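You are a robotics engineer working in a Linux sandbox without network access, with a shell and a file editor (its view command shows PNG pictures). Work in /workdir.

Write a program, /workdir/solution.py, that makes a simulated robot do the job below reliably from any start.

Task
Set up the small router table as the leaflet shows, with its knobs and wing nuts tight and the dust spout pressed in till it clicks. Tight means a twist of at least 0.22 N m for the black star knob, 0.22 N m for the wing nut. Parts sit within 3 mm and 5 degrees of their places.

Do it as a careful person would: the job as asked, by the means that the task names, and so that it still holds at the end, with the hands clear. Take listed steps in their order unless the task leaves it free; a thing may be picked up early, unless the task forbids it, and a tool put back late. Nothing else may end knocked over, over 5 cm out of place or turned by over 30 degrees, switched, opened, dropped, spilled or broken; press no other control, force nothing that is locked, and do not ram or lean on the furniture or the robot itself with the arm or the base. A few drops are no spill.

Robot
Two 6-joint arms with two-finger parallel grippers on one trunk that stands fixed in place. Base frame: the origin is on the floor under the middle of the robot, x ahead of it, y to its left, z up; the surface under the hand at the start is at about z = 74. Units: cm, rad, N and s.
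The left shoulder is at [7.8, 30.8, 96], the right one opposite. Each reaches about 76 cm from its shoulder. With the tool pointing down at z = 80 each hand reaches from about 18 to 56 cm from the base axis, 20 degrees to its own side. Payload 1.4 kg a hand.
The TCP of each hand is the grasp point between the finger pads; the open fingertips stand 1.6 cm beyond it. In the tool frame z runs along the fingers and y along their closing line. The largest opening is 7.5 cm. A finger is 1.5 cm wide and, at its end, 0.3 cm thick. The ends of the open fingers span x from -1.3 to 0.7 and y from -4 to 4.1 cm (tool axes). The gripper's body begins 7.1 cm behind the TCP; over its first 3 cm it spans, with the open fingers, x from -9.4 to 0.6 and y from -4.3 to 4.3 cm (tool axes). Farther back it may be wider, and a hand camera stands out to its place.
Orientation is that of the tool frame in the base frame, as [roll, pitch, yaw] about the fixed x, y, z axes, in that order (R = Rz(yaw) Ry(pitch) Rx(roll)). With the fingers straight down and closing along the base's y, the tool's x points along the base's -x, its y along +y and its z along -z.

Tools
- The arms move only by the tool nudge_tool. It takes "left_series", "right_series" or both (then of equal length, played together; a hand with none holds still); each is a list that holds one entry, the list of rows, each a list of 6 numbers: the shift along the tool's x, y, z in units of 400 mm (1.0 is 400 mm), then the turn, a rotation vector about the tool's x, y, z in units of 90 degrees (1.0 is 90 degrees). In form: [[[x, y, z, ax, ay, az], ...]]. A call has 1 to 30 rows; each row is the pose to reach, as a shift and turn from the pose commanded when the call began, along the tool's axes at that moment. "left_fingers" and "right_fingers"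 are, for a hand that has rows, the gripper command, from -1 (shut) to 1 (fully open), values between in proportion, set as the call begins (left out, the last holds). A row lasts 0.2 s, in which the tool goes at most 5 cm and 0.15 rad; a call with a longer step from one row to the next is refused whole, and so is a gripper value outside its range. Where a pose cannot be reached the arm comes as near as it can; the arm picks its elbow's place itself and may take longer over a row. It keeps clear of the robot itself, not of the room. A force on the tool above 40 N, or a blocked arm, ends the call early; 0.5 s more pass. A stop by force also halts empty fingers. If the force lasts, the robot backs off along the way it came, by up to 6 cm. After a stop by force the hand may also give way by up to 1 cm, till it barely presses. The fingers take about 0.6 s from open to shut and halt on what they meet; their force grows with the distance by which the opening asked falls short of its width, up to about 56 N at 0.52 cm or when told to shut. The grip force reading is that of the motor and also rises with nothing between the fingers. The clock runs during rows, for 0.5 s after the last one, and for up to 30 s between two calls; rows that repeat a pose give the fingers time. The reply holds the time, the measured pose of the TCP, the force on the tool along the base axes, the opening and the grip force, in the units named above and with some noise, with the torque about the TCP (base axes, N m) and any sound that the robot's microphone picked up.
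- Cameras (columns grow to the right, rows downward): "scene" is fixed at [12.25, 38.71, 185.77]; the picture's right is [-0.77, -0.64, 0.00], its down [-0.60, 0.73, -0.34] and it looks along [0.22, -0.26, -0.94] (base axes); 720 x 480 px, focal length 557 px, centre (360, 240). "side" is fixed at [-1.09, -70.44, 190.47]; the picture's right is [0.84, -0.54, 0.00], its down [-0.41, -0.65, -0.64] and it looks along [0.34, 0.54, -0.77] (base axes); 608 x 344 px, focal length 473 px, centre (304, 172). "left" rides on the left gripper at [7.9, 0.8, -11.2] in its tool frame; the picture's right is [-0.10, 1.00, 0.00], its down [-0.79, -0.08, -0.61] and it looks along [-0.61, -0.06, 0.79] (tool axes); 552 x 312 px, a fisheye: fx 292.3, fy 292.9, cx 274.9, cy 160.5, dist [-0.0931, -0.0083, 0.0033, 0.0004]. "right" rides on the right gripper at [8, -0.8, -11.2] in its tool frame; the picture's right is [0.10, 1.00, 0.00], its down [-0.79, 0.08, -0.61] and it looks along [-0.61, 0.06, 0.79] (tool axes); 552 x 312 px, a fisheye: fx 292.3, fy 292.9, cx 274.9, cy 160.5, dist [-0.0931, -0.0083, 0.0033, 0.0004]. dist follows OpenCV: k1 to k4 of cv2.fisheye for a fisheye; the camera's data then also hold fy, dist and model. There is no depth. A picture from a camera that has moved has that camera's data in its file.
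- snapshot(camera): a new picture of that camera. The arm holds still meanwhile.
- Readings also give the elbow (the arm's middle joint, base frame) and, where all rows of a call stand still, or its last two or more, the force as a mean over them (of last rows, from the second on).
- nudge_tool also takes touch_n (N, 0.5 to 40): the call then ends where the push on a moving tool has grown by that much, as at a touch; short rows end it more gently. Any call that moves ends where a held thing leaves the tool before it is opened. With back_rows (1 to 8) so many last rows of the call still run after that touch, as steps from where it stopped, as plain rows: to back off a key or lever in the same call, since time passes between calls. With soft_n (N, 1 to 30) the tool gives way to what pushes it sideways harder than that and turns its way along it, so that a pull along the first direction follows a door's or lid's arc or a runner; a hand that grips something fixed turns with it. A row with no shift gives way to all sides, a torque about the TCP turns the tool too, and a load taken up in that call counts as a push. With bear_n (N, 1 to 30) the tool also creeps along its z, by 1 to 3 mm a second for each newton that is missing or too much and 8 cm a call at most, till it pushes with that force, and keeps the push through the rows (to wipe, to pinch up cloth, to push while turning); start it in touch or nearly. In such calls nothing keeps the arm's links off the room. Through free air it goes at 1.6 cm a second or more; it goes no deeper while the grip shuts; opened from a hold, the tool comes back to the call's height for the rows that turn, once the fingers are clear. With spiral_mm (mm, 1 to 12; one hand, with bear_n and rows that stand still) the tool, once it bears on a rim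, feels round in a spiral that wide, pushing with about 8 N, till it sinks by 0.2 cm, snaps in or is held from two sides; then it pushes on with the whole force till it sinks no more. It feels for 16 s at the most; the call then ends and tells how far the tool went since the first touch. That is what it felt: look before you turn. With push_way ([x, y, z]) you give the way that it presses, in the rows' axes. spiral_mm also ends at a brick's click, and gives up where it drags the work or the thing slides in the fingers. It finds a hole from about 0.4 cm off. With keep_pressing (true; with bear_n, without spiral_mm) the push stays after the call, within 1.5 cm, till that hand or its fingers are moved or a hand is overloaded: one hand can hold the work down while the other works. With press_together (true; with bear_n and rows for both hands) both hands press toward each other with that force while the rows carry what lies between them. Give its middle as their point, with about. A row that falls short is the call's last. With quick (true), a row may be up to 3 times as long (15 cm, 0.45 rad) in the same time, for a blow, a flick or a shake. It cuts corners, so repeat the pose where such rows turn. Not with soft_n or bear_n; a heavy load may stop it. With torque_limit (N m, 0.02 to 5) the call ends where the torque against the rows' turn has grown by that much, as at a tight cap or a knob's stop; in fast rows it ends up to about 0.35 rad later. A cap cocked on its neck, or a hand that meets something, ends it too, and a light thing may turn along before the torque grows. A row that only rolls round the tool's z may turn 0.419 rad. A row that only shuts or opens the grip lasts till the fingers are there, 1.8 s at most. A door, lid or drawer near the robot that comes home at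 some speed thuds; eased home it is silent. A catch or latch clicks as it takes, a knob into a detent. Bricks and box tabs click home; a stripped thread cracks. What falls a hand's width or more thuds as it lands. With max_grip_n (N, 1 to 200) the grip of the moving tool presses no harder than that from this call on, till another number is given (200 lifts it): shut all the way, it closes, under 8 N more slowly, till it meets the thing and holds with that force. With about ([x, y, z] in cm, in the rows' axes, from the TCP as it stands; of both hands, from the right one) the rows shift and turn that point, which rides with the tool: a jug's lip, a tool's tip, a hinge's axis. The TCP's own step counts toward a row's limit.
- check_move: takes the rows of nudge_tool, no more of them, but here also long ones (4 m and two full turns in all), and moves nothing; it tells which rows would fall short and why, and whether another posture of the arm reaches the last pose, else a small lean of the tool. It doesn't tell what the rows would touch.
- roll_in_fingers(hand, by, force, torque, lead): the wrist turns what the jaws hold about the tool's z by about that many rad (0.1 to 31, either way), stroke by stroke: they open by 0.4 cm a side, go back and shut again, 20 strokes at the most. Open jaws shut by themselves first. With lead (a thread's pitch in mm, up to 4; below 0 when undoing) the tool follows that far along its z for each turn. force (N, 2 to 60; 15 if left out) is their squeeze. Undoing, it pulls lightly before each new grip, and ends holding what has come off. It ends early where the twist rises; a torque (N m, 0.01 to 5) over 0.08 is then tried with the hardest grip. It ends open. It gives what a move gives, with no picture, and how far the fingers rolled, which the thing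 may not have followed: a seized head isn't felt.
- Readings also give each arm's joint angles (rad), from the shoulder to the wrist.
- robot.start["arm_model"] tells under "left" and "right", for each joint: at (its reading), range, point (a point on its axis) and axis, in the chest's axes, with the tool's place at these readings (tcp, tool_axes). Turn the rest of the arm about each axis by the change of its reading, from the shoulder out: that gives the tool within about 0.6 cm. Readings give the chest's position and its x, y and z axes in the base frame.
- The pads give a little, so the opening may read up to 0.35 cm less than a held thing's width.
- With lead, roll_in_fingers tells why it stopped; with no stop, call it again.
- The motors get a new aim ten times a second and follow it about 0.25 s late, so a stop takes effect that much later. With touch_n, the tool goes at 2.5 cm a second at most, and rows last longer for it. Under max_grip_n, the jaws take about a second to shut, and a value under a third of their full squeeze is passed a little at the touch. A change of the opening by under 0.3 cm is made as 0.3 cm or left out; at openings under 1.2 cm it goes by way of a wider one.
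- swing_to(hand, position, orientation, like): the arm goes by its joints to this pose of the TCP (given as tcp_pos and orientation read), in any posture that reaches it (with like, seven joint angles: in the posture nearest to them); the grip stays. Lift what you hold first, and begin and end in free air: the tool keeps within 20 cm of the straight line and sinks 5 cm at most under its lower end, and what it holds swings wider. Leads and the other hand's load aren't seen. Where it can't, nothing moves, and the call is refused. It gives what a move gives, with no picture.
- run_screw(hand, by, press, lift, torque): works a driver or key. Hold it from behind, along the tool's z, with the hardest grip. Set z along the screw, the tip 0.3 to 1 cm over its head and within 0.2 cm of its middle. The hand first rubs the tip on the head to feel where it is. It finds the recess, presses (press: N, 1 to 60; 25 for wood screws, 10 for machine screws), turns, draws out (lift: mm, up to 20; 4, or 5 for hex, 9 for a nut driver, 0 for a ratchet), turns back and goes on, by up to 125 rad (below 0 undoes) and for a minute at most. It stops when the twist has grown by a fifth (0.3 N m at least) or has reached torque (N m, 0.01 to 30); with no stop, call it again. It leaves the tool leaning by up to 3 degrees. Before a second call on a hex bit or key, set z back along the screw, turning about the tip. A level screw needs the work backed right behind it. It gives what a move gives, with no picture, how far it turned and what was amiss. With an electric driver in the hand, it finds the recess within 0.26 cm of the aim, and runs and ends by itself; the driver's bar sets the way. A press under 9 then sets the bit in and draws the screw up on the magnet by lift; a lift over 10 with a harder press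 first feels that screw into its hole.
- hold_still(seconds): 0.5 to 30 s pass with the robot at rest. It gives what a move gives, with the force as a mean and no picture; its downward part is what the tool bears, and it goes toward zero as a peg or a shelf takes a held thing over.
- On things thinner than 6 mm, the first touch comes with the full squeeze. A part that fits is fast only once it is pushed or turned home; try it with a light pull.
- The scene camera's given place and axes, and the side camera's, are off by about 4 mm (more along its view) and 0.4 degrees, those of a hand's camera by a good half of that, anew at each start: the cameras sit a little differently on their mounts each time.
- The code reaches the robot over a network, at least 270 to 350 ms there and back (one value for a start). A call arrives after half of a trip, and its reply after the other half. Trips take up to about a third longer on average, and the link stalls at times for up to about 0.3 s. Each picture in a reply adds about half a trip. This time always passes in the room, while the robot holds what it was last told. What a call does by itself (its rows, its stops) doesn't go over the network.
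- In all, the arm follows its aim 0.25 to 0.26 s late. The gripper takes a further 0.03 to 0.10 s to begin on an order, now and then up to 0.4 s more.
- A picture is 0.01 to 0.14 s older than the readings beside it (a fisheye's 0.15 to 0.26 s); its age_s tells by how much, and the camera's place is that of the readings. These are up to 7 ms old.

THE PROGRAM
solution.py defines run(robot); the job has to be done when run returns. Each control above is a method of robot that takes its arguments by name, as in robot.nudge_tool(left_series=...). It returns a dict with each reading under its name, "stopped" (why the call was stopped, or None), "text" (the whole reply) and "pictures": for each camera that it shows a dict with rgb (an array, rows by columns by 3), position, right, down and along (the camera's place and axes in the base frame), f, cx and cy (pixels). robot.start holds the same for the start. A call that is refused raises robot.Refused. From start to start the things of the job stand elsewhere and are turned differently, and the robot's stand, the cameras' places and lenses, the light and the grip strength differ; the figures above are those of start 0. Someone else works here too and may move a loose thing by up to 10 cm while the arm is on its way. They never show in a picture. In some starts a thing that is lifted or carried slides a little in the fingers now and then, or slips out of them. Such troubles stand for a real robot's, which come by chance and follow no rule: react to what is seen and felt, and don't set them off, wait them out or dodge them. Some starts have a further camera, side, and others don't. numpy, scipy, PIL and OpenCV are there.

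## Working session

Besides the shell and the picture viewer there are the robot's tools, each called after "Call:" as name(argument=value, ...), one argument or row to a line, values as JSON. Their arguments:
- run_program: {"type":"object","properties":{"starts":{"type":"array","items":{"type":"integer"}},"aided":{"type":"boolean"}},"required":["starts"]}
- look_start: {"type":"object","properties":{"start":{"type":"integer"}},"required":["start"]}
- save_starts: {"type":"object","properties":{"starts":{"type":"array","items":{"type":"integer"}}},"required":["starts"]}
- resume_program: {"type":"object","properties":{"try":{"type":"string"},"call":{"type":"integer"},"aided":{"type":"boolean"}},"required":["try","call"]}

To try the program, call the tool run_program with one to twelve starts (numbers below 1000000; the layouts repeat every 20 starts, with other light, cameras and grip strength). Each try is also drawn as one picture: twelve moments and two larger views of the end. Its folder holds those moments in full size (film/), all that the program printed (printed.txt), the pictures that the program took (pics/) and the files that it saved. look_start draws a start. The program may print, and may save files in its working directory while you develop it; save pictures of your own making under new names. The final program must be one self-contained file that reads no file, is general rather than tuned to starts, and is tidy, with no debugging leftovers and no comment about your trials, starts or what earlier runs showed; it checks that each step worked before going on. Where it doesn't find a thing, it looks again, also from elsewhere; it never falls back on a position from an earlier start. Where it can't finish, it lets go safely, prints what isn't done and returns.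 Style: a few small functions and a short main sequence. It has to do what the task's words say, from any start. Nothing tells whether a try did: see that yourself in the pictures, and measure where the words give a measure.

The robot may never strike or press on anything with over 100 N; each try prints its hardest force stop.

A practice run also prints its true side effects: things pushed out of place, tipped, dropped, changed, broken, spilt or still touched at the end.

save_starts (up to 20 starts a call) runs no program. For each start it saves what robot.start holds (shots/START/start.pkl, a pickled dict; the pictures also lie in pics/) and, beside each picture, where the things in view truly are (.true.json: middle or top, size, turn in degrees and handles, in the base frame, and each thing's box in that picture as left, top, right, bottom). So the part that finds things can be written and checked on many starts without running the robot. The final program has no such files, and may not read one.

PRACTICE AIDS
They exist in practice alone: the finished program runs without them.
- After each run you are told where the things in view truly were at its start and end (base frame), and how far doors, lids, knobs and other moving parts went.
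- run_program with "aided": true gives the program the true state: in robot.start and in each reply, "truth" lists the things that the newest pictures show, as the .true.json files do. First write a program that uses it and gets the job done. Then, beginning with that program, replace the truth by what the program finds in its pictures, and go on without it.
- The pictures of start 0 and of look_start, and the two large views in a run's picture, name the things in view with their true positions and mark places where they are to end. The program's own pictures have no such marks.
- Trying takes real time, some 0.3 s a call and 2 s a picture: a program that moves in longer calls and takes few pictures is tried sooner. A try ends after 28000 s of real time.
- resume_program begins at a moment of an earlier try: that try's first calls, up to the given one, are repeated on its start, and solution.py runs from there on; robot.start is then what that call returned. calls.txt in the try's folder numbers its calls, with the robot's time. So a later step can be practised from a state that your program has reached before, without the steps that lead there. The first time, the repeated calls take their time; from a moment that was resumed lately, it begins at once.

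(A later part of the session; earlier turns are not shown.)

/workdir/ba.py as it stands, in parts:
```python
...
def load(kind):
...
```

```bash
cd /workdir && cat src/h_plan.py src/i_see.py
```

```text
# ---------------------------------------------------------------- planning

LEAD = 1.8  # how much wider than a grip the fingers open
PLUMB = unit(np.array([-4.4, 0, -24]))  # the way from the TCP to the wrist, in the hand's frame
SIGHT = np.linspace([2.5, 0, -2], [8, 0, -13], 7)  # the camera's line of sight


def gaps_to(things, points, radii=0):
    return np.min([thing.gaps(points, radii) for thing in things], 0)


def clearances(arm, q, balls, things):
    """For each posture, the least gap from the arm and its balls to the things, and that to the bench."""
    _, elbow, wrist, hand = (arm.base() @ T for T in links(q + arm.error[:6]))
    points = np.concatenate([at(hand, balls[:, :3]), at(wrist, [[0, 0, 0]]), at(elbow, [[0, 0, 11], [0, 0, 18]])], -2)
    radii = np.r_[balls[:, 3], 4, 4, 4]
    return gaps_to(things, points, radii).min(-1), (points[..., 2] - radii).min(-1) - BENCH


def strain(q):
    """How awkward postures are: near the joints' ends or near full stretch."""
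    room = np.minimum(q - LOW, HIGH - q)
    return np.where(room.min(-1) < .025, np.inf, (60 * (.12 - room).clip(0) ** 2).sum(-1) + 4 * (.75 - q[..., 2]).clip(0) ** 2)


def grasps(part):
    """The hand's poses in the part's frame, with their widths and costs."""
    found = []
    for *middle, way, width, cost in part.kind.grips:
        for flip in (0, pi)[:1 + (len(part.kind.spins) == 1 or way is Z)]:
            G = shift(*middle) @ turn(np.cross(Y, way), pi / 2) @ turn(Z, flip) @ DOWN @ turn(Y, np.arange(-35, 35) * .09) @ shift(.25, 0, -.9)
            balls = gripper_balls(width + .6)
            gaps = Thing(part.name, np.eye(4)).gaps(at(G, balls[:, :3]), balls[:, 3])
            found += [(g, width, cost) for g in G[gaps.min(1) > 0]]
    return [np.array(column) for column in zip(*found)]


def hands_at(part, T, G):
    """The hand's poses for grasps G of the part at T, raised till the fingertips clear what it rests on."""
    hands = T @ G
    tips = at(hands, [[-1.2, 0, 1.6], [.7, 0, 1.6]])[..., 2].min(-1)
    return shift(z=(part.body.floor(T) + .12 - tips).clip(0)) @ hands


def grasp_costs(arm, part, poses, things, choice, rise=0):
    """The costs of taking the part and those of putting it down, each by pose, by spin of the part and by grasp.
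    With rise, the part must come down so far."""
    G, widths, poor = choice
    poses = poses[:, None] @ part.kind.spins
    up = np.einsum('psi,gij->psgj', poses[..., 2, :3], G[:, :3, :3])
    costs, lean = np.full(up.shape[:3], np.inf), np.arccos((up @ PLUMB).clip(-1, 1))
    p, s, g = np.nonzero((lean < (part.kind.lean if rise else 1.1)) & (abs(up[..., 1]) < .55))
    hands = hands_at(part, poses[p, s], G[g])
    q = arm.solve(hands)
    cost = strain(q) + poor[g] + lean[p, s, g] ** 2 * (12 if rise else 1) + 3 * up[p, s, g, 1] ** 2
    cost += strain(arm.solve(shift(z=rise) @ hands @ shift(z=-4))) + strain(arm.solve(shift(z=rise + 2) @ hands @ shift(z=-1)))
    cost += .3 * (q[:, 5] + .2).clip(0) * (rise and part.name in THREADS) + arm.dislike(q)
    cost += 2 * (gaps_to(things, at(hands, SIGHT)).min(1) < .3)
    for width in set(widths):
        chosen = np.isfinite(cost) & (widths[g] == width)
        if chosen.any():
            balls = gripper_balls(min(width + LEAD * .7, 7.5))
            gap, bench = clearances(arm, q[chosen], np.vstack([balls, balls[24:] - [0, 0, 4, 0]]), things)
            cost[chosen] += np.where((gap < 0) | (bench < -.3), np.inf, (1 - gap).clip(0) ** 2 + 5 * (-bench).clip(0))
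    costs[p, s, g] = cost
    return np.array([costs + 15 * (.55 - up @ unit(SIGHT[-1])).clip(0) ** 2, costs])  # a flat view tells little


def stages(shop, part, things):
    """Free poses where the part may be put down: in reach of the left arm, of both arms, and of the right one."""
    lying = np.vstack([part.kind.lying(rest, pi / 8) for rest in part.kind.rests[:min(part.kind.usual, 2)]])
    spots = plane(shop.bench.min(0), shop.bench.max(0), BENCH + 1, 2.5).reshape(-1, 3)
    spots = spots[(gaps_to(things, spots) > 2.5) & (inside(shop.bench, spots) > 3.5) & (spots[:, 0] < 62)]
    poses = part.body.resting(shift(*np.moveaxis(spots[:, None] - part.body.middle(lying), -1, 0)) @ lying)
    points = at(poses, part.body.edges[::len(part.body.edges) // 30, :3])
    room = np.minimum(gaps_to(things, points), inside(shop.bench, points) - 1).min(2)
    left, right = ((abs(arm.distance(spots) - 40) - 6).clip(0) for arm in shop.arms)
    chosen = [shop.table.T @ shift(x) @ turn(Z, [0, pi] * (part.name == 'fence')) for x in (-4, 4)]  # between the studs
    for far in (left, np.maximum(left, right)) * 6 + (right,) * 2:
        best = (room.max(1) - .04 * far ** 2 - 99 * (room.max(1) < 1.5)).argmax()
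        chosen.append(poses[best][room[best] > 1.5])
        room[norm(spots - spots[best], axis=1) < 4] = 0
    return np.vstack(chosen)


def first_leg(shop, part, goal, keep_off=(), ignored=()):
    """The cheapest way to the goal, by the bench if need be; without a goal, to any free spot. Gives the first arm,
    its grasp, the width, where the part goes and whether that is the goal; or None."""
    things, choice = shop.others(part, *ignored), grasps(part)
    poses = np.array([part.T, *stages(shop, part, things + list(keep_off))])
    costs = np.array([grasp_costs(arm, part, poses, things, choice) for arm in shop.arms])
    left = np.zeros(len(poses))
    if goal is not None:
        final = grasp_costs(shop.arms[0], part, goal[None], things, choice, part.kind.travel)
        costs, poses = np.concatenate([costs, [final, final + np.inf]], 2), np.vstack([poses, [goal]])
        left = np.r_[left + np.inf, 0]
    takes, puts = costs.min(3).swapaxes(0, 1)
    for _ in range(4):
        onward = puts + left[:, None] + 1.5
        left = np.minimum(left, (takes + onward[:, 1:].min(1, initial=np.inf, keepdims=True)).min((0, 2)))
    total = takes[:, :1] + onward[:, 1:]
    if np.isinf(total.min(initial=np.inf)):
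        log('plan', part.name, 'NONE', part.middle(), 'take', takes[:, 0].min(1), 'goal', puts[0, -1].min(), len(poses))  #dev
        return None
    a, stage, g = np.unravel_index(total.argmin(), total.shape)
    take, put = part.kind.spins[costs[a, [0, 1], [0, stage + 1], :, g].argmin(1)]
    log('plan', part.name, part.middle()[:2], len(poses), 'cost', total.min().round(1), shop.arms[a].name, 'first', takes[a, 0, g].round(1), 'to', 'goal' if goal is not None and stage == len(poses) - 2 else poses[stage + 1][:2, 3], puts[a, stage + 1, g].round(1), 'lean', *(np.degrees(np.arccos(-(T @ choice[0][g])[2, 2])).round() for T in (part.T @ take, poses[stage + 1] @ put)))  #dev
    return shop.arms[a], take @ choice[0][g], choice[1][g], poses[stage + 1] @ put @ inv(take), goal is not None and stage == len(poses) - 2


def curve(knots, t):
    return np.c_[(1 - t) ** 3, 3 * t * (1 - t) ** 2, 3 * t * t * (1 - t), t ** 3] @ knots


def route(shop, arm, end):
    """Joint angles along a short way to the end that keeps the hand, and what it holds, clear of the things."""
    start, rng, balls = arm.angles(), np.random.default_rng(0), gripper_balls(arm.width)
    if arm.held:
        outline = at(arm.held.T, arm.held.body.edges[::9, :3])
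        balls = np.vstack([balls, np.c_[outline, np.full(len(outline), .1)]])
    knots = np.tile([start, start, end, end], (70, 1, 1))
    knots[:, 1:3] += np.array([[1], [-1]]) * (end - start) * rng.uniform(0, .4, (70, 2, 1)) ** 1.5
    knots[1:, 1:3, 1:4] += rng.uniform(0, 1, (69, 2, 1)) * (rng.normal([.1, 1.2, 1.1], .25, (69, 2, 3)) - knots[1:, 1:3, 1:4])
    for spread in (.15, .1, .1, .05, .05):
        knots[:, 1:3] = knots[:, 1:3].clip(LOW + .05, HIGH - .05)
        paths = curve(knots, np.r_[0, eased(11)])
        gaps = np.minimum(*clearances(arm, paths, balls, shop.things))
        lengths = norm(np.diff(paths, axis=1) * [45, 45, 35, 25, 25, 25], axis=2).sum(1)
        costs = lengths + 10 * ((3.5 - gaps).clip(0) ** 2).sum(1) + 300 * (.8 - gaps).clip(0).sum(1)
        if arm.held:
            costs += 5 * (3 - inside(shop.bench, (arm.foot @ links(paths)[3])[..., :3, 3])).clip(0).sum(1)
        best = costs.argmin()
        chosen, gaps, length = knots[best].copy(), gaps[best], lengths[best]
        if gaps[3:-3].min() > 2.5 and not arm.held:
            break
        knots[:] = chosen
        knots[1:, 1:3] += rng.normal(0, spread, (69, 2, 6))
    log('route', arm.name, (arm.foot @ links(end)[3])[:3, 3], 'len', length.round(), 'gap', gaps[[0, -1]], gaps[1:-1].min().round(1))  #dev
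    if gaps.min() < min(0, gaps[0] - .2) or np.minimum(end - LOW, HIGH - end).min() < -.03:
        raise Trouble(f'there is no free way for the {arm.name} arm')
    return curve(chosen, eased(length / 4.5))


def park(shop, arm):
    q = np.array([np.sign(arm.foot[1, 3]) * 1.4, .1, 1.55, 1.4, 0, 0])
    if abs(arm.angles() - q).max() > .2:
        arm.follow(route(shop, arm, q))


def travel(shop, arm, T, opening=None):
    """Takes the hand to T, with the other arm out of the way."""
    park(shop, shop.arms[arm is shop.arms[0]])
    arm.width = opening or arm.width
    arm.follow(route(shop, arm, arm.solve(T)), opening=opening and min(opening, 7.5))


def viewpoint(shop, arm, points, distance, posture=None):
    """A pose of the hand from which its camera sees the points from about so far: steeply, or with this roll and lean."""
    rolls, leans, sides, far, down = combinations(np.arange(-4, 5) * .42, np.arange(-1, 6) * .19, (-.4, 0, .4), np.arange(7) * 3 + distance, (.33, .5))
    middle = points.mean(0)
    hands = shift(*middle) @ turn(Z, arm.bearing(middle) + sides) @ turn(Y, -leans) @ DOWN @ turn(Z, rolls)
    hands = hands @ shift(far * np.sin(down) - 8, 0, 11.2 - far * np.cos(down))
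    q, eyes = arm.solve(hands), (hands @ arm.mount)[:, :3, 3]
    cost = strain(q) + arm.dislike(q) + far / 12 + sides ** 2 + 4 * (1 - arm.field.shows(at(inv(hands), points)).mean(1))
    cost += (rolls - posture[0]) ** 2 + 3 * (leans - posture[1]) ** 2 if posture else .1 * rolls ** 2 - 5 * unit(eyes - middle)[:, 2]
    cost += (3 - np.minimum(*clearances(arm, q, gripper_balls(7.5), shop.things))).clip(0) ** 2 * 3
    for thing in shop.named('table', 'leaflet', 'fence'):
        if thing.gaps(middle) > .3:
            cost += 5 * thing.body.hides(at(inv(thing.T), middle), at(inv(thing.T), eyes), -.5)
    return hands[cost.argmin()]


# ---------------------------------------------------------------- keeping track of the things

SURE = .45  # the score of a thing that was seen clearly


def note(shop, view, area, below=2):
    """Replaces the parts in an area that the view should show, if their score is below this, by those it does show."""
    shot('note', view, shop.things[0], None)  #dev
    for thing in shop.named('table', 'leaflet'):
        view.blank(thing.body, thing.T)
    for part in shop.loose():
        shown = inside(area, part.middle()) > 0 and view.shows(at(part.T, part.body.edges[:, :3])).mean() > .8
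        if part.score < below * shown and part.ground() == BENCH:
            shop.things.remove(part)
    for part in shop.loose():
        view.blank(part.body, part.T)
    names = [name for name, _ in shop.steps] + ['rack']
    found = [thing for thing in find(view, names, area) if thing.score > SURE]
    for _ in range(2):
        for thing in found:
            if thing.name != 'rack' or not shop.named('rack'):
                shop.things.append(thing)
            view.blank(thing.body, thing.T)
            log('   noted', thing.name, thing.middle(), round(thing.score, 2), np.array(thing.dev), off(thing.name, thing.T))  #dev
        found = find(view, shop.lacking(), area)


def place_table(shop, view, camera):
    """Finds the table in a fixed camera's view; the first time, the view is set right by it."""
    poses = [level(seen.T, shift(z=TOP)) for seen in find(view, ['table'], shop.bench)]
    if poses and not shop.table:
        shop.table = Thing('table', poses[0])
        shop.things.append(shop.table)
    if shop.table:
        table, trust = shop.table, within(2, 2, .6, .007, .007, .1)
        poses = [table.T] + [T @ turn(Z, pi * (T[:3, 0] @ table.T[:3, 0] < 0)) for T in poses]
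        seen, share, _ = max((locate(view, table.body, T, trust, trust) for T in poses), key=lambda fit: fit[1])
        log('table seen', camera, round(share, 2), between(table.T, seen))  #dev
        if share > .5 and camera not in shop.cameras:
            view.T = shop.cameras[camera] = table.T @ inv(seen) @ view.T
        elif share > .5 and camera == 'scene' and norm(between(seen, table.T) * [1, 1, 0, 0, 0, 15]) > .7:
            table.T = level(seen, table.T)


def survey(shop):
    """Looks over the bench with the fixed cameras."""
    for arm in shop.arms:
        park(shop, arm)
    for camera, below in (('scene', 2), ('side', SURE)):
        if camera in shop.robot.start['pictures']:
            view = View(shop.robot.snapshot(camera=camera)['pictures'][camera])
            view.T = shop.cameras.get(camera, view.T)
            shop.bench = bench_outline(view) if shop.bench is None else shop.bench
            place_table(shop, view, camera)
            if not shop.named('leaflet'):
                shop.things += find(view, ['leaflet'], shop.bench)
            if camera in shop.cameras:
                note(shop, view, work_area(shop), below)
    if shop.table is None:
        raise Trouble('the router table is not to be seen')


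def work_area(shop):
    """The part of the bench that belongs to this job."""
    near = oblong(0, 100, *(shop.table.T[1, 3] + [-70, 58]))
    return cv2.intersectConvexConvex(shop.bench.astype('f4'), near.astype('f4'))[1][:, 0]


def sight_table(shop, arm, view, doubt=.1):
    """Places the table in the view, and learns from it; it may have moved by doubt. Gives its pose, or None."""
    table, spread = shop.table, np.array([doubt, doubt, .01, 0, 0, doubt / 12])
    loosely = inv(2 * arm.doubt(table.T) + inv(within(*np.hypot(1.5 * spread, [.3] * 3 + [.01] * 3))))
    seen, share, trust = locate(view, table.body, table.T, loosely, loosely, shop.cover(table))
    log('table', arm.name, 'share', round(share, 2), 'sd', np.diag(inv(trust)) ** .5 * [10, 10, 10, 1e3, 1e3, 1e3])  #dev
    shot('table', view, table, seen)  #dev
    if share > .6:
        seen = arm.learn(view, seen, trust, table.T, spread)
        table.T = level(seen, table.T) if doubt else table.T
        return seen


def look_at_table(shop, arm, doubt, posture=(0, 0)):
    middle = shop.table.T[:3, 3]
    travel(shop, arm, viewpoint(shop, arm, middle + unit(arm.foot[:3, 3] - middle) * [[4, 4, 0]], 22, posture), 7.5)
    return sight_table(shop, arm, arm.look(), doubt) is not None


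def calibrate(shop, arm):
    """Learns the arm's errors from looking at the table in several postures."""
    postures = (0, 0), (1.2, 0), (1.2, .5), (0, .55), (-1.2, .5), (-1.2, 0)
    if sum(look_at_table(shop, arm, 0, posture) for posture in postures) < 2:
        raise Trouble(f'the {arm.name} camera does not find the table')


def look_at(shop, points, radius, distance):
    point = points.mean(0)
    arm = shop.nearest(point)
    travel(shop, arm, viewpoint(shop, arm, points, distance), 7.5)
    note(shop, arm.look(), cv2.intersectConvexConvex(work_area(shop), ring(radius, *point[:2]).astype('f4'))[1][:, 0])
    return arm


def examine(shop, part):
    """Looks at a part from close by. Gives it as it is seen now, or None."""
    if part.ground() == TOP:
        return part
    point, size = part.middle(), part.body.size()
    log('examine', part.name, point)  #dev
    part.score = -1
    arm = look_at(shop, point + 1.2 * (at(part.T, part.body.edges[::7, :3]) - point), 8 + size / 4, 16 + size / 3)
    near = [thing for thing in shop.named(part.name) if norm(thing.middle() - point) < 11]
    if not near:
        arm.spurned.append(arm.q)
    return min(near, key=lambda thing: norm(thing.middle() - point), default=None)


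def take_stock(shop, names):
    """Checks the doubtful parts, then goes over the bench with the hands' cameras while one of these is lacking."""
    for part in shop.loose():
        if part.score < SURE and part in shop.things:
            examine(shop, part)
    area = work_area(shop)
    points = plane(area.min(0) + 7, area.max(0), BENCH + 1, 13).reshape(-1, 3)
    for point in points[(gaps_to(shop.named('table', 'leaflet'), points) > -4) & (inside(area, points) > 0)]:
        if set(names) & set(shop.lacking()) and shop.nearest(point).distance(point) < 78:
            log('sweep', point, shop.lacking())  #dev
            with suppress(Trouble):
                look_at(shop, np.c_[ring(6, *point[:2]), np.full(20, point[2])], 15, 25)


def seek(shop, name):
    """A part of this kind, seen from close by."""
    for _ in range(4):
        if not shop.named(name):
            survey(shop)
            take_stock(shop, [name])
        for part in sorted(shop.named(name), key=lambda part: shop.arms[0].distance(part.middle()))[:1]:
            part = examine(shop, part)
            if part:
                return part
    raise Trouble(f'no {name} is to be found')


def sight_part(shop, arm, part):
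    """Places a lying part more exactly, from where the hand is."""
    view = arm.look()
    seen, share, trust = locate(view, part.body, part.T, within(.35, .35, .15, .015, .015, .06), ASTRAY, shop.cover(part))
    log('part', part.name, 'share', round(share, 2), 'moved', between(part.T, seen) * [10, 10, 10, 57, 57, 57], 'truth', off(part.name, seen))  #dev
    shot('part', view, part, seen)  #dev
    if share < .3:
        raise Trouble(f'the {part.name} is not where it was')
    rest = min((level(seen, rest) for rest in part.kind.rests), key=lambda T: norm(between(T, seen)[3:]))
    part.T = arm.learn(view, seen, trust, part.body.resting(rest, part.ground()), [9, 9, .15, .05, .05, 9])


def sight_held(arm, view):
    """Places the held part in the hand, where it may have slid."""
    part, hand = arm.held, arm.hand()
    axes = np.kron(np.eye(2), hand[:3, :3])
    firm, loose = (axes @ within(*spread) @ axes.T for spread in ((.15, .1, .12, .012, .03, .012), (.5, .1, .4, .015, .15, .015)))
    seen, share, _ = locate(view, part.body, hand @ part.T, firm, loose, prior=hand @ part.gripped)
    log('held', part.name, 'share', round(share, 2), 'moved', between(part.T, inv(hand) @ seen) * [10, 10, 10, 57, 57, 57], 'truth', off(part.name, seen), 'w', arm.width)  #dev
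    shot('held', view, part, seen)  #dev
    if share < .25 or arm.width < .6:
        raise Trouble(f'the {part.name} is not in the hand as it should be')
    part.T = inv(hand) @ seen
    if norm(between(part.T, part.gripped) * [1, 1, 1, 3, 3, 3]) > .35:
        part.gripped = part.T
```

```bash
cd /workdir && cat src/j_hand.py src/k_job.py
```

```text
# ---------------------------------------------------------------- moving things about

def approach(shop, arm, part, G, width):
    """Puts the open fingers round a part for grasp G, looking at it on the way."""
    travel(shop, arm, hands_at(part, part.T, G) @ shift(z=-4), width + LEAD)
    sight_part(shop, arm, part)
    arm.line(hands_at(part, part.T, G) @ shift(z=-2.2))
    sight_part(shop, arm, part)
    arm.line(hands_at(part, part.T, G), 1)


def back_off(arm, opening):
    arm.grip(opening)
    arm.line(arm.hand() @ shift(z=-4), 1.5)


def pick(shop, arm, part, G, width):
    approach(shop, arm, part, G, width)
    arm.grip(0)
    log('grip', part.name, arm.width, rd(arm))  #dev
    if abs(arm.width - width) > .55:
        back_off(arm, width + LEAD)
        raise Trouble(f'the fingers missed the {part.name}')
    aimed = between(np.eye(4), inv(arm.hand()) @ part.T @ G)
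    part.origin = part.T
    part.gripped = part.T = shift(aimed[0], 0, aimed[2]) @ turn(Y, aimed[4]) @ inv(G)
    shop.things.remove(part)
    arm.held, arm.load = part, np.r_[0, 0, part.kind.weight, 0, 0, 0]
    arm.line(shift(z=2) @ arm.hand() @ shift(z=-1), 1.5)
    sight_held(arm, arm.look())


def release(arm):
    part, opening = arm.held, arm.width + 1.3
    part.T, arm.held, arm.load = arm.hand() @ part.T, None, np.zeros(6)
    back_off(arm, opening)


def put(shop, arm, T):
    """Sets the held part down on the bench."""
    part = arm.held
    travel(shop, arm, shift(z=2) @ T @ inv(part.T) @ shift(z=-1))
    sight_held(arm, arm.look())
    arm.line(shift(z=.6) @ T @ inv(part.T), 1.5)
    arm.line(shift(z=-.15) @ T @ inv(part.T), .5)
    shop.things.append(part)
    release(arm)
    part.T = level(part.T, T)


def handhold(part, step):
    """A point on top of the part's bulk; on a long part, near the end that leads in this step."""
    bulk = max(part.body.corners, key=lambda corners: ConvexHull(corners).volume)
    columns = at(part.T, bulk.mean(0)) + np.arange(17)[:, None, None] * unit(step) + np.arange(5, -1, -.05)[:, None] * Z
    hits = part.gaps(columns) < 0
    column = max(hits.any(1).argmin() - 3, 0)
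    return columns[column, hits[column].argmax()]


def best_drag(shop, arm, part):
    """A step along the bench that makes the part easier to take, and the hand's pose for it, from its fingertips."""
    things, outline = shop.others(part), at(part.T, part.body.edges[::5, :3])
    steps = at(turn(Z, np.arange(16) * pi / 8), np.outer([1.5, 3, 5, 7], X))
    room = np.minimum(gaps_to(things, outline + steps[:, :, None]), inside(shop.bench, outline + steps[:, :, None])).min(2)
    steps = steps[np.minimum.accumulate(room, 1) > min(.5, gaps_to(things, outline).min())]
    costs = grasp_costs(arm, part, shift(*steps.T) @ part.T, things, grasps(part))[0].min((1, 2)).clip(0, 5)
    costs += .3 * (arm.distance(part.middle() + steps) - 46).clip(0) + .05 * norm(steps, axis=1)
    rolls, leans, sides = combinations(np.arange(-6, 7) * .3, np.arange(-1, 15) * .09, np.arange(-3, 4) * .25)
    tools = turn(Z, arm.bearing(part.middle()) + sides) @ turn(Y, -leans) @ DOWN @ turn(Z, rolls)
    tips = at(tools, [[-1.2, 0, 1.6], [.7, 0, 1.6]])
    tools = shift(*-tips[np.arange(len(tips)), tips[..., 2].argmin(1)].T) @ tools
    for step in steps[costs.argsort()[:20]]:
        q = arm.solve(shift(*(handhold(part, step) + np.array([0 * step, step, 2 * Z])).T)[:, None] @ tools)
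        gap, bench = clearances(arm, q, gripper_balls(0), things)
        cost = (strain(q) + np.where((gap < .2) | (bench < .1), np.inf, (1 - gap).clip(0))).sum(0) + leans ** 2 + sides ** 2 + .1 * rolls ** 2
        if np.isfinite(cost.min()):
            log('drag', part.name, arm.name, step, 'cost', cost.min().round(1), 'roll lean side', np.array([rolls, leans, sides])[:, cost.argmin()], q[0, cost.argmin()])  #dev
            return step, tools[cost.argmin()]
    raise Trouble(f'the {part.name} is out of reach')


def drag(shop, part):
    """Draws a part along the bench, with the fingertips pressed on it."""
    arm, push = shop.nearest(part.middle()), np.r_[0, 0, -3, 0, 0, 0]
    step, tool = best_drag(shop, arm, part)
    travel(shop, arm, shift(*(handhold(part, step) + 2 * Z)) @ tool, .01)
    with suppress(Trouble):
        sight_part(shop, arm, part)
    start = shift(*handhold(part, step)) @ tool
    arm.line(shift(z=.8) @ start, 1)
    arm.line(start, .5, push=push)
    log('pressed', between(start, arm.hand()) * [10, 10, 10, 1e3, 1e3, 1e3], rd(arm))  #dev
    arm.line(shift(*step) @ start, .8, push=push)
    arm.line(shift(*(step + 2 * Z)) @ start, 1)
    part.T = shift(*step) @ part.T


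def carry(shop, part, goal, keep_off=()):
    """Takes the part toward the goal, and leaves it in the left hand once it is held fit to go there. Gives the goal as
    the part is turned. Without a goal, the part goes to a free spot."""
    for _ in range(12):
        leg = first_leg(shop, part, goal, keep_off)
        if leg is None:
            free(shop, part, goal)
        else:
            arm, G, width, target, last = leg
            pick(shop, arm, part, G, width)
            if last:
                return target
            put(shop, arm, target)
        name, part = part.name, examine(shop, part)
        if part is None:
            raise Trouble(f'the {name} is lost from sight')
        if leg and goal is None:
            return None
    raise Trouble(f'the {part.name} did not get where it should')


def free(shop, part, goal):
    """For a part with no way to its goal: moves a neighbour that is in the way, or else drags the part."""
    near = sorted(set(shop.loose()) - {part}, key=lambda thing: part.gaps(thing.middle(), 20))[:3 * (goal is not None)]
    for count, neighbour in enumerate(near, 1):
        leg = first_leg(shop, part, goal, ignored=near[:count])
        if leg:
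            return stow(shop, neighbour, [Thing(part.name, shift(x, y) @ T) for T in (part.T, leg[3]) for x, y in ring(4, n=6)])
    drag(shop, part)


def stow(shop, part, keep_off):
    part = examine(shop, part)
    if part:
        carry(shop, part, None, keep_off)


def hauled(T, studs, steps):
    """The poses that the table goes through as these studs are drawn by these steps; it trails behind."""
    poses = [T @ shift(*0 * studs.T)]
    for _ in range(6):
        arms = (poses[-1][:, :3, :3] @ studs[..., None])[..., 0] * [1, 1, 0]
        angles, pivots = np.cross(arms, steps / 6)[:, 2] / (16 ** 2 + (arms ** 2).sum(1)), poses[-1][:, :3, 3] + arms
        poses.append(shift(*(pivots + steps / 6).T) @ turn(Z, angles) @ shift(*-pivots.T) @ poses[-1])
    return np.stack(poses, 1)


def best_haul(shop):
    """How to draw the table so that the next places come within the left arm's reach: the stud, its step, the table's
    poses and the parts in the way. None if there is no need, or no way."""
    arm, table, names = shop.arms[0], shop.table, [name for name, _ in shop.steps]
    reach = np.array([dict(fence=56, guard=56, block=56).get(name, 49) for name in names])
    fence_first = 'fence' in names and all(first_leg(shop, fence, table.T @ FENCE) for fence in shop.named('fence'))
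    places, soon = [place[:3, 3] for _, place in shop.steps], 1 if fence_first else 4
    if 'riser' not in names or (arm.distance(at(table.T, places)) < reach)[:soon].all():
        return None
    studs = STUDS[[True, True, names.count('washer') > 1, 'washer' in names]]
    k, ways, lengths = combinations(np.arange(len(studs)), np.arange(36) * pi / 18, np.arange(0, 19, 2))
    studs, steps = studs[k], lengths[:, None] * turn(Z, ways)[:, :3, 0]
    poses = hauled(table.T, studs, steps)
    rim, beyond = at(poses, table.body.edges[:216:4, :3] - 7.6 * Z), (arm.distance(at(poses[:, -1], places)) - reach + 2).clip(0)
    cost = lengths / 4 + 3 * beyond[:, :soon].sum(1) + .5 * beyond.sum(1) + (arm.distance(at(table.T, studs)) - 52).clip(0)
    cost += (1 - inside(shop.bench, rim[:, -1]).min(1)).clip(0) ** 3 / 4 + 20 * poses[:, -1, 0, 0] ** 2
    blocking = {}
    for thing in shop.others(table):
        gaps = thing.gaps(rim).min(2)
        blocking[thing] = gaps.min(1) < np.minimum(2, gaps[:, 0] - .1)
        cost += blocking[thing] * (5 if thing in shop.loose() and thing.name != 'fence' else 999)
    best = cost.argmin()
    log('haul', studs[best], steps[best], 'cost', cost[best].round(1), 'far', beyond[best].round(), 'yaw', np.degrees(between(table.T, poses[best, -1])[5]).round(), 'edge', inside(shop.bench, rim[best, -1]).min().round(1), [t.name for t in blocking if blocking[t][best]])  #dev
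    if lengths[best]:
        return studs[best], steps[best], poses[best], [thing for thing in shop.loose() if blocking[thing][best]]


def haul(shop, stud, step):
    """Draws the table by a stud."""
    arm, handle = shop.arms[0], Thing('stud', shift(*at(shop.table.T, stud)))
    choice = grasps(handle)
    costs = grasp_costs(arm, handle, handle.T[None], shop.others(shop.table) + [bare(shop.table, stud)], choice)[1, 0]
    ends = shift(*step) @ handle.T @ handle.kind.spins[:, None] @ choice[0]
    costs += strain(arm.solve(ends))
    if np.isinf(costs.min()):
        raise Trouble('the table cannot be taken hold of')
    spin, g = np.unravel_index(costs.argmin(), costs.shape)
    G = handle.kind.spins[spin] @ choice[0][g]
    travel(shop, arm, hands_at(handle, handle.T, G) @ shift(z=-4), 2.8)
    if sight_table(shop, arm, arm.look(), .3) is None:
        raise Trouble('the table is not where it was')
    start = hands_at(handle, shift(*at(shop.table.T, stud)), G)
    arm.line(start, 1)
    arm.grip(0)
    log('stud', arm.width)  #dev
    arm.line(shift(*step) @ start, 1, push=np.r_[7 * unit(step), 0, 0, 0])
    log('hauled', between(shift(*step) @ start, arm.hand()) * [10, 10, 10, 1e3, 1e3, 1e3], rd(arm))  #dev
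    arm.relax()
    shop.table.T = hauled(shop.table.T, stud[None], between(start, arm.hand())[None, :3] * [1, 1, 0])[0, -1]
    back_off(arm, 2.8)


def bare(table, stud):
    """The table without this stud."""
    rest = Thing('table', table.T)
    rest.body = Body(1)
    for corners in table.body.corners:
        if norm(corners.mean(0)[:2] - stud[:2]) > .1:
            rest.body.solid(corners)
    return rest


def bring_table(shop):
    """Draws the table nearer if need be, after clearing its way."""
    for _ in range(6):
        plan = best_haul(shop)
        if plan is None:
            return
        stud, step, poses, blocking = plan
        if blocking:
            stow(shop, blocking[0], [Thing('table', T @ shift(x, y)) for T in poses[2::2] for x, y in ring(2, n=4)])
            continue
        haul(shop, stud, step)
        if not look_at_table(shop, shop.arms[0], 1):
            raise Trouble('the table is not where it should be')


# ---------------------------------------------------------------- fitting the parts

PECKS = np.vstack([np.zeros((3, 2)), ring(.07, n=4), ring(.13, n=8), ring(.2, n=10)]) * [1.3, .9]  # along the hand's x and y


def hover(shop, arm, place, height):
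    """Brings the held part so high above its place. Gives the pose of that place, as the hand's camera has it."""
    for _ in range(2):
        view = arm.look()
        table = sight_table(shop, arm, view)
        sight_held(arm, view)
        if table is None:
            raise Trouble('the table is not where it was')
        arm.line(shift(z=height) @ table @ place @ inv(arm.held.T), 1)
    return table @ place


def height_over(arm, seat):
    return (arm.hand() @ arm.held.T)[2, 3] - seat[2, 3]


def touched(arm, rise):
    """Corrects the held part's distance from the camera, as a touch shows it to be so much higher."""
    part, hand = arm.held, arm.hand()
    ray = part.body.middle(hand @ part.T) - arm.camera()[:3, 3]
    part.T, part.gripped = (inv(hand) @ slid(hand @ T, ray, .8 * np.clip(rise, -.3, .3)) for T in (part.T, part.gripped))


def start_on(shop, arm, place):
    """Sets the held part on its studs, its thread or its holes, feeling about if need be. Gives the seat that it found."""
    part, top = arm.held, arm.held.kind.travel
    travel(shop, arm, shift(z=top + 1.3) @ shop.table.T @ place @ inv(part.T))
    for n, aside in enumerate(PECKS):
        if n % 5 == 0:
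            arm.line(shift(z=top + .6) @ shop.table.T @ place @ inv(part.T), 1)
            middle = hover(shop, arm, place, top + .5)
        seat = shift(*arm.hand()[:2, :2] @ aside) @ middle
        arm.line(shift(z=top + .2) @ seat @ inv(part.T), 1)
        arm.line(shift(z=top - .6) @ seat @ inv(part.T), .3)
        log('peck', part.name, n, between(seat, arm.hand() @ part.T) * [10, 10, 10, 1e3, 1e3, 1e3], rd(arm), tru(shop, part.name, place, True))  #dev
        if part.name not in THREADS and height_over(arm, seat) < top - .35:
            return seat
        touched(arm, top - height_over(arm, seat))
        if part.name in THREADS and thread_takes(arm, seat):
            return seat
    raise Trouble(f'the {part.name} does not go in')


def twist(arm, seat, G, start, end, **options):
    """Turns the hand clockwise about a thread's axis; start and end are (angle, height)."""
    angles, heights = np.linspace(start, end, int(abs(end[0] - start[0]) / .12) + 2)[1:].T
    arm.follow(arm.solve(seat @ shift(z=heights) @ turn(Z, -angles) @ G), **options)


def thread_takes(arm, seat):
    """Gives the held part a short turn and a light pull. Tells whether it holds."""
    G, top = inv(arm.held.T), arm.held.kind.travel
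    angle = min(.8, 1.9 - arm.q[5])
    twist(arm, seat, G, (0, top - .4), (angle, top - .4))
    low = height_over(arm, seat)
    arm.line(seat @ shift(z=top + .7) @ turn(Z, -angle) @ G, .5)
    log('pull', low, height_over(arm, seat), rd(arm))  #dev
    if height_over(arm, seat) - low > .4:
        return False
    seat[:] = seat @ turn(Z, -angle)
    return True


def screw_down(arm, seat):
    """Turns the held part clockwise, half a turn at a time, till it is tight."""
    part, width = arm.held, arm.width
    G, lead, height = inv(part.T), THREADS[part.name] / (2 * pi), part.kind.travel
    angle, tight = 0, False
    arm.line(seat @ shift(z=height) @ G, .5)
    while not tight:
        if height < -.25 or abs(arm.width - width) > .5:
            raise Trouble(f'the {part.name} does not get tight')
        if arm.q[5] > 1.4:
            arm.relax()
            arm.grip(width + 1.6)
            twist(arm, seat, G, (angle, height), (angle - pi, height))
            arm.grip(0)
            angle -= pi
        step = min(1.6 - arm.q[5], max(height / lead - 6, .3))
        twist(arm, seat, G, (angle, height), (angle + step, height - lead * step))
        angle, height = angle + step, height - lead * step
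        tight = arm.reply[arm.name + '_moment'][2] > .36
        log('screw', round(angle, 2), round(height * 10, 2), between(seat @ shift(z=height) @ turn(Z, -angle), arm.hand() @ part.T) * [10, 10, 10, 1e3, 1e3, 1e3], rd(arm))  #dev
    arm.relax()


def press_home(arm, seat):
    """Presses the held part down, harder and harder, till it sits."""
    for force in (0, 4, 8):
        arm.line(shift(z=-.05) @ seat @ inv(arm.held.T), .5, push=np.r_[0, 0, -force, 0, 0, 0])
        log('press', force, between(seat, arm.hand() @ arm.held.T) * [10, 10, 10, 1e3, 1e3, 1e3], rd(arm))  #dev
        if height_over(arm, seat) < .15:
            return arm.relax()
    raise Trouble(f'the {arm.held.name} does not go home')


def snap_in(arm, seat):
    """Presses the held spout down till it clicks. Before each series of pushes the fingers let it straighten."""
    arm.line(seat @ inv(arm.held.T), .5, push=np.r_[0, 0, -3, 0, 0, 0])
    for _ in range(4):
        arm.relax()
        arm.grip(arm.width + 1)
        arm.grip(0)
        hand = arm.hand()
        for force in (10, 18, 22, 26, 30):
            arm.line(hand, .5, push=np.r_[0, 0, -force, 0, 0, 0])
            log('press', force, between(hand, arm.hand()) * [10, 10, 10, 1e3, 1e3, 1e3], rd(arm), arm.reply.get('heard'))  #dev
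            if 'snap' in str(arm.reply.get('heard')):
                return arm.line(hand)
        arm.line(hand)
    raise Trouble('the spout does not click')


def sighted(shop, arm, part, place):
    """The part's pose on the table, if the hand's camera shows it in its place."""
    view, fitted = arm.look(), level(inv(shop.table.T) @ part.T, place)
    fitted[:3, 3] = place[:3, 3]
    shop.things.append(Thing(part.name, shop.table.T @ fitted))
    table = sight_table(shop, arm, view)
    shop.things.pop()
    if table is not None:
        seen, share, _ = locate(view, part.body, table @ fitted, within(.2, .2, .15, .02, .02, .1), ASTRAY, shop.cover(part))
        miss = between(table @ fitted, seen)
        log('check', part.name, round(share, 2), miss * [10, 10, 10, 57, 57, 57], tru(shop, part.name, place))  #dev
        shot('check', view, part, seen)  #dev
        if share > .3 and norm(miss[:3]) < .35:
            return fitted @ turn(Z, miss[5]) if part.name in THREADS else place


def check(shop, arm, part, place):
    """Sees whether the part sits in its place, if need be from elsewhere, and makes it a part of the table."""
    for _ in range(3):
        fitted = sighted(shop, arm, part, place)
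        if fitted is not None:
            shop.table.body = shop.table.body.joined(part.body, fitted, part.name == 'fence')
            return
        arm.spurned.append(arm.q)
        shop.things.append(part)
        travel(shop, arm, viewpoint(shop, arm, at(part.T, part.body.edges[::7, :3]), 18), 7.5)
        shop.things.remove(part)
    raise Trouble(f'the {part.name} does not sit in its place')


def fit(shop):
    """Does the next step."""
    (name, place), arm = shop.steps[0], shop.arms[0]
    bring_table(shop)
    place = inv(shop.table.T) @ carry(shop, seek(shop, name), shop.table.T @ place)
    part = arm.held
    freeze(shop, ('held', place))  #dev
    seat = start_on(shop, arm, place)
    dict(knob=screw_down, nut=screw_down, spout=snap_in).get(name, press_home)(arm, seat)
    release(arm)
    check(shop, arm, part, place)


def let_go(shop, arm):
    """Puts down what the hand holds, and draws the hand back."""
    arm.settle()
    part = arm.held
    with suppress(Trouble):
        if part and arm.width > .6:
            arm.line(shift(z=3) @ arm.hand(), 1)
            poses = np.array([part.origin, *stages(shop, part, shop.things)])
            costs = grasp_costs(arm, part, poses, shop.things, (inv(part.T)[None], np.array([arm.width]), np.zeros(1)))[1, ..., 0]
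            stage, spin = np.unravel_index(costs.argmin(), costs.shape)
            put(shop, arm, poses[stage] @ part.kind.spins[spin])
    arm.held, arm.load = None, np.zeros(6)
    with suppress(Trouble):
        if (arm.hand()[2, 3] < 95):
            back_off(arm, arm.width + 1.5)
    arm.settle()


def persist(shop, step):
    """Does a step; after any trouble it lets go, looks over the bench and tries again."""
    for arm in shop.arms:
        arm.spurned = []
    for tries_left in range(5, -1, -1):
        try:
            return step(shop)
        except Exception as trouble:
            log('TROUBLE', trouble if isinstance(trouble, Trouble) else traceback.format_exc())  #dev
            for arm in shop.arms:
                arm.spurned.append(arm.q)
                let_go(shop, arm)
            if not tries_left:
                raise
            survey(shop)


def get_ready(shop):
    for arm in shop.arms:
        arm.settle()
    survey(shop)
    for arm in shop.arms:
        calibrate(shop, arm)
    take_stock(shop, dict(STEPS))
    leftmost = max(at(thing.T, thing.body.edges[:, :3])[:, 1].max() for thing in shop.loose() + [shop.table])
    shop.things.append(Thing('stores', shift(0, leftmost + 5, BENCH)))


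def run(robot):
    shop = Shop(robot)
    try:
        persist(shop, get_ready)
        while shop.steps:
            freeze(shop, len(STEPS) - len(shop.steps))  #dev
            persist(shop, fit)
            shop.steps.pop(0)
    except Trouble as trouble:
        log('GAVE UP', trouble)  #dev
        print(f'Stopped, as {trouble}. Not done:', ', '.join(name for name, _ in shop.steps))
    for arm in shop.arms:
        with suppress(Trouble):
            park(shop, arm)
```

```bash
cd /workdir && python3 - <<'E'
import pickle
s=pickle.load(open('shots/0/start.pkl','rb'))
for k,p in s['pictures'].items(): print(k,{a:(type(b).__name__) for a,b in p.items()})
E
grep -n "\.k\b" src/*.py lib.py
```

```text
scene {'position': 'ndarray', 'right': 'ndarray', 'down': 'ndarray', 'along': 'ndarray', 'f': 'float', 'cx': 'float', 'cy': 'float', 'age_s': 'float', 'rgb': 'ndarray'}
right {'position': 'ndarray', 'right': 'ndarray', 'down': 'ndarray', 'along': 'ndarray', 'f': 'float', 'cx': 'float', 'cy': 'float', 'fy': 'float', 'dist': 'ndarray', 'model': 'str', 'age_s': 'float', 'rgb': 'ndarray'}
left {'position': 'ndarray', 'right': 'ndarray', 'down': 'ndarray', 'along': 'ndarray', 'f': 'float', 'cx': 'float', 'cy': 'float', 'fy': 'float', 'dist': 'ndarray', 'model': 'str', 'age_s': 'float', 'rgb': 'ndarray'}
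side {'position': 'ndarray', 'right': 'ndarray', 'down': 'ndarray', 'along': 'ndarray', 'f': 'float', 'cx': 'float', 'cy': 'float', 'age_s': 'float', 'rgb': 'ndarray'}
src/c_cam.py:12:        self.c, self.k = np.array([picture['cx'], picture['cy']]), picture.get('dist')
src/c_cam.py:15:        self.free = (np.hypot(u - self.c[0], v - self.c[1]) < .92 * self.f[0]) | (self.k is None)
src/c_cam.py:18:        return a * np.polyval([*self.k[::-1], 1], a * a)
src/c_cam.py:24:        return v[..., :2] / r * (np.tan(a) if self.k is None else self.bend(a)) * self.f + self.c
src/g_find.py:71:        for n, (score, _, T) in enumerate(sorted(fits, key=merit)[:-5:-1] if view.k else ()):  # it may lean on something
```

```bash
cd /workdir && grep -v "^  File\|^    \|^  " runs/026_start0/log.txt | grep -v "follow" | head -70
```

```text
[2 2] route left [ 10.65  56.94 102.01] len 45.0 gap [4. 4.] 4.0
[3 7] route right [ 10.65 -56.96 102.01] len 72.0 gap [4. 4.] 4.0
[5 14] table seen scene 0.93 [-0.09  0.08  0.44 -0.   -0.    0.  ]
[5 14]    noted riser [35.17 46.3  74.6 ] 0.92 [0.92 1.  ] [ 4.74 -1.98 -0.02] tilt 0.0/0 yaw 158.5/-21.0
[5 14]    noted fence [43.48 36.2  76.4 ] 0.9 [0.96 0.9 ] [ 3.76 -3.01  0.03] tilt 0.1/0 yaw -0.4/0.0
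[5 14]    noted guard [ 55.48 -30.99  75.31] 0.85 [0.89 0.94] [ 3.75 -0.9   0.09] tilt 20.8/21 yaw 141.5/141.0
[5 14]    noted block [ 38.36 -12.85  75.79] 0.81 [0.81 1.  ] [ 4.57 -0.46 -0.07] tilt 0.3/0 yaw 133.2/-45.0
[5 14]    noted featherboard [51.84 57.54 74.6 ] 0.77 [0.87 0.84] [ 3.43 -2.56  0.04] tilt 0.2/0 yaw 5.4/5.0
[5 14]    noted washer [ 45.1  -14.62  74.4 ] 0.76 [0.86 0.84] [ 5.02 -1.24 -0.01] tilt 0.1/0 yaw 0.0/-84.0
[5 14]    noted rack [ 53.45 -18.54  74.59] 0.74 [0.89 0.76] None
[5 14]    noted spout [62.13 50.82 75.92] 0.63 [0.75 0.77] [ 3.31 -2.8   0.2 ] tilt 94.4/94 yaw -0.7/178.0
[5 14]    noted knob [ 46.08 -31.35  75.17] 0.62 [0.72 0.8 ] [ 5.76 -1.47 -0.03] tilt 0.2/0 yaw -0.4/-180.0
[5 14]    noted knob [ 37.99 -27.8   75.17] 0.61 [0.71 0.8 ] [ 4.87 -1.    0.  ] tilt 0.2/0 yaw 51.6/117.0
[5 14]    noted nut [ 30.99 -14.76  74.52] 0.52 [0.58 0.85] [ 4.94 -3.46 -1.87] tilt 114.0/90 yaw 149.5/149.0
[5 14]    noted nut [ 37.94 -19.45  74.62] 0.51 [0.62 0.76] [ 5.54 -2.54 -0.83] tilt 90.0/90 yaw 60.3/59.0
[6 14] table seen side 0.96 [-0.1   0.05  0.24 -0.   -0.    0.  ]
[6 14]    noted rack [ 53.54 -17.95  74.59] 0.76 [0.94 0.72] None
[6 14]    noted washer [ 70.02 -16.14  74.39] 0.69 [0.77 0.84] [ 5.2  -0.35 -0.15] tilt 0.1/0 yaw 10.0/-118.0
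[6 14] route left [43.95 13.   91.86] len 90.0 gap [4. 4.] 4.0
[9 51] table left share 0.89 sd [0.34 0.33 0.54 3.7  4.81 3.  ]
[9 51] learn left 0.5 [-6.07 10.73 -1.32 36.16 31.76  3.83]
[9 51] route left [42.82 13.27 91.84] len 30.0 gap [4. 4.] 4.0
[11 56] table left share 0.89 sd [0.26 0.37 0.56 3.98 4.95 2.8 ]
[11 56] learn left 0.3 [ 0.62 -0.17 -0.74 -2.39 -2.75 -1.64]
[11 56] route left [39.59 14.71 90.94] len 37.0 gap [4.   3.09] 3.2
[13 61] table left share 0.84 sd [0.26 0.52 0.63 3.96 4.58 2.72]
[13 61] learn left 0.4 [ 1.27 -0.4  -0.75 -0.26 -0.43  0.06]
[13 61] route left [38.89 15.81 90.39] len 33.0 gap [2.97 4.  ] 3.2
[15 66] table left share 0.84 sd [0.51 0.33 0.4  2.76 3.46 3.11]
[15 66] learn left 1.3 [ 0.87  1.23 -0.54 -2.44  2.78  2.87]
[15 66] route left [40.19 16.04 90.84] len 31.0 gap [4.   3.09] 3.1
[17 71] table left share 0.9 sd [0.45 0.28 0.56 3.21 4.1  2.89]
[17 71] learn left 0.6 [ 1.12  0.2   0.31 -0.7  -3.07  3.05]
[17 71] route left [43.42 14.66 91.76] len 37.0 gap [3.01 4.  ] 3.1
[19 76] table left share 0.83 sd [0.32 0.31 0.56 3.78 4.91 2.8 ]
[19 76] learn left 0.9 [-1.47 -0.44  0.09  0.3   2.63  0.25]
[19 76] route left [ 10.65  56.94 102.01] len 86.0 gap [4. 4.] 4.0
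[21 84] route right [42.25  7.21 91.67] len 107.0 gap [4. 4.] 4.0
[24 95] table right share 0.84 sd [0.35 0.5  0.5  3.38 4.47 3.74]
[24 95] learn right 1.3 [ -7.14  13.67   3.6   51.05   3.43 -32.96]
[24 95] route right [39.89  9.29 90.21] len 25.0 gap [4.   3.13] 3.1
[26 100] table right share 0.9 sd [0.36 0.29 0.44 3.23 3.7  2.43]
[26 100] learn right 0.7 [ 1.75 -1.97 -0.35  0.54 -0.85 -3.34]
[26 100] route right [40.6   5.75 91.17] len 55.0 gap [2.8 4. ] 4.0
[28 106] table right share 0.91 sd [0.48 0.29 0.43 2.64 3.25 2.73]
[28 106] learn right 0.6 [ 0.04 -0.11 -1.44  0.34  1.5  -2.59]
[28 106] route right [40.1   6.84 91.18] len 31.0 gap [4.  3.9] 3.9
[30 111] table right share 0.83 sd [0.4  0.49 0.44 3.16 3.54 3.51]
[30 111] learn right 0.3 [ 0.4   0.92 -0.12  0.34 -1.04 -1.57]
[30 111] route right [41.36  4.6  88.89] len 36.0 gap [3.84 2.94] 3.1
[32 116] table right share 0.86 sd [0.27 0.5  0.42 3.44 4.19 2.5 ]
[32 116] learn right 1.0 [ 0.9   1.31  1.09 -1.57 -2.54 -3.27]
[32 116] route right [41.79  8.72 91.86] len 46.0 gap [2.95 4.  ] 3.1
[34 121] table right share 0.83 sd [0.31 0.38 0.56 4.42 5.8  2.94]
[34 121] learn right 0.7 [-0.33  0.83  0.39  1.78  0.22  3.57]
[34 121] STATE 0
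[34 121] plan fence [43.48 36.2 ] 12 cost 1.5 left first 0.0 to goal 0.0 lean 10.0 10.0
[34 121] examine fence [43.48 36.2  76.4 ]
[34 121] route right [ 10.65 -56.96 102.01] len 118.0 gap [4. 4.] 4.0
[36 135] route left [43.02 33.86 89.48] len 69.0 gap [4. 4.] 4.0
[38 142] TROUBLE Traceback (most recent call last):
ValueError: The truth value of an array with more than one element is ambiguous. Use a.any() or a.all()

[44 150] route left [ 10.65  56.94 102.01] len 68.0 gap [4. 4.] 4.0
[46 156] table seen scene 0.92 [-0.05  0.03  0.13  0.   -0.    0.  ]
[46 156]    noted riser [35.17 46.3  74.6 ] 0.91 [0.91 1.  ] [ 4.7  -1.98 -0.02] tilt 0.0/0 yaw 158.5/-21.0
[46 156]    noted fence [43.48 36.2  76.4 ] 0.9 [0.96 0.9 ] [ 3.77 -3.    0.03] tilt 0.1/0 yaw -0.4/0.0
[46 156]    noted guard [ 55.49 -30.99  75.31] 0.86 [0.89 0.95] [ 3.85 -0.91  0.11] tilt 20.8/21 yaw 141.4/141.0
[46 156]    noted block [ 38.35 -12.86  75.79] 0.81 [0.81 1.  ] [ 4.55 -0.57 -0.07] tilt 0.3/0 yaw 133.2/-45.0
[46 156]    noted featherboard [51.84 57.54 74.6 ] 0.76 [0.87 0.83] [ 3.44 -2.57  0.04] tilt 0.2/0 yaw 5.4/5.0
```

```bash
cd /workdir && grep -l "left the tool" runs/*/log.txt; for f in $(grep -l "left the tool" runs/*/log.txt); do echo == $f; grep -B7 -A2 "left the tool" $f | cut -c1-220 | head -40; done
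```

```text
runs/015_start1/log.txt
runs/025_start0/log.txt
runs/025_start7/log.txt
== runs/015_start1/log.txt
[138 0] [-0.48  0.81  1.11  1.24 -0.01  1.5 ] [1.17 0.09 5.19] a 0.006
[139 279]    follow left 21 miss [ 18.92 -16.52   0.83 -56.33 -77.56 -59.15]
[140 279] turn -1 [20.39 18.77  6.17] a -0.941 [-0.45  1.    0.74  1.32  0.01  0.58] F [-0.1, 0.4, -0.9] M [0.12, 0.4, -0.02] w 1.39 lag [ 17.05  27.31  -3.17 101.56 -37.75 -62.16] [([49.0, 13.1, 86.2], -88.0, 0), ([39.0
[141 280] STOP {'stopped': 'stopped in row 1 (left hand): the held thing left the tool; the commanded pose is now the measured one', 'stopped in row 1 (left hand)': 'the held thing left the tool; the commanded pose is no
[142 281] Traceback (most recent call last):
  File "solution.py", line 822, in run
== runs/025_start0/log.txt
[133 324]    follow left 27 miss [-0.88  1.06 -0.29  5.8   7.01 -0.24]
[134 324] part nut share 0.49 moved [ 7.49 -4.91  2.58 -0.    0.16 -6.09] truth [10.86 -3.24  1.65] tilt 89.9/90 yaw -116.0/-114.0
[134 324] learn left 0.5 [ 0.    0.    2.44  0.16  1.13 -0.  ]
[135 326]    follow left 3 miss [0.49 0.64 0.3  7.59 0.89 0.8 ]
[136 326] part nut share 0.44 moved [-4.62 -0.09  1.3   0.19  0.34  1.43] truth [14.3  -6.68  0.59] tilt 89.5/90 yaw -114.5/-114.0
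[136 326] learn left 0.1 [ 0.    0.    1.3   3.37  8.02 -0.  ]
[137 329]    follow left 5 miss [-0.89 -0.96  1.2   0.79 -3.75 -5.  ]
[138 330] EXTRA {'stopped': 'stopped in row 2 (left hand): the held thing left the tool; the commanded pose is now the measured one', 'stopped in row 2 (left hand)': 'the held thing left the tool; the commanded pose is n
[138 330] STOP {'stopped': 'stopped in row 2 (left hand): the held thing left the tool; the commanded pose is now the measured one', 'stopped in row 2 (left hand)': 'the held thing left the tool; the commanded pose is no
[140 332] grip nut 0.0 F [-0.1, -0.7, -0.8] M [0.01, 0.0, 0.0] w 0.0 lag [-1.  0. -1.  4.  2.  1.]
[142 336]    follow left 6 miss [-0.18  2.68 -0.65  3.5   9.54  5.3 ]
== runs/025_start7/log.txt
[240 478] part featherboard share 0.78 moved [ 1.34 -2.02  0.06 -0.14 -0.16 -0.23] truth [2.49 1.03 0.66] tilt 0.1/0 yaw -110.3/-110.0
[240 478] learn left 0.0 [ 0.    0.    0.66  1.92  0.52 -0.  ]
[241 480]    follow left 2 miss [-1.21  0.28 -2.34 -0.71  0.25  3.13]
[242 480] part featherboard share 0.77 moved [-1.43  1.45  0.71  0.2   0.    0.29] truth [1.31 3.01 0.71] tilt 0.3/0 yaw -110.0/-110.0
[242 480] learn left 0.1 [0.   0.   0.71 5.35 0.62 0.  ]
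[243 483]    follow left 5 miss [ 0.62 -0.58 -0.07  1.16 -3.2  -3.75]
[244 484] grip featherboard 5.52 F [-5.2, -4.2, 1.0] M [-0.07, 0.08, 0.04] w 5.52 lag [  7.  36. -32. -11.  -1.  11.]
[245 487] EXTRA {'stopped': 'stopped in row 5 (left hand): the held thing left the tool; the commanded pose is now the measured one', 'stopped in row 5 (left hand)': 'the held thing left the tool; the commanded pose is n
[245 487] STOP {'stopped': 'stopped in row 5 (left hand): the held thing left the tool; the commanded pose is now the measured one', 'stopped in row 5 (left hand)': 'the held thing left the tool; the commanded pose is no
[246 488] TROUBLE the left arm was stopped
[249 493]    follow left 6 miss [-2.24  0.16  0.84 -4.66  0.05  3.02]
```

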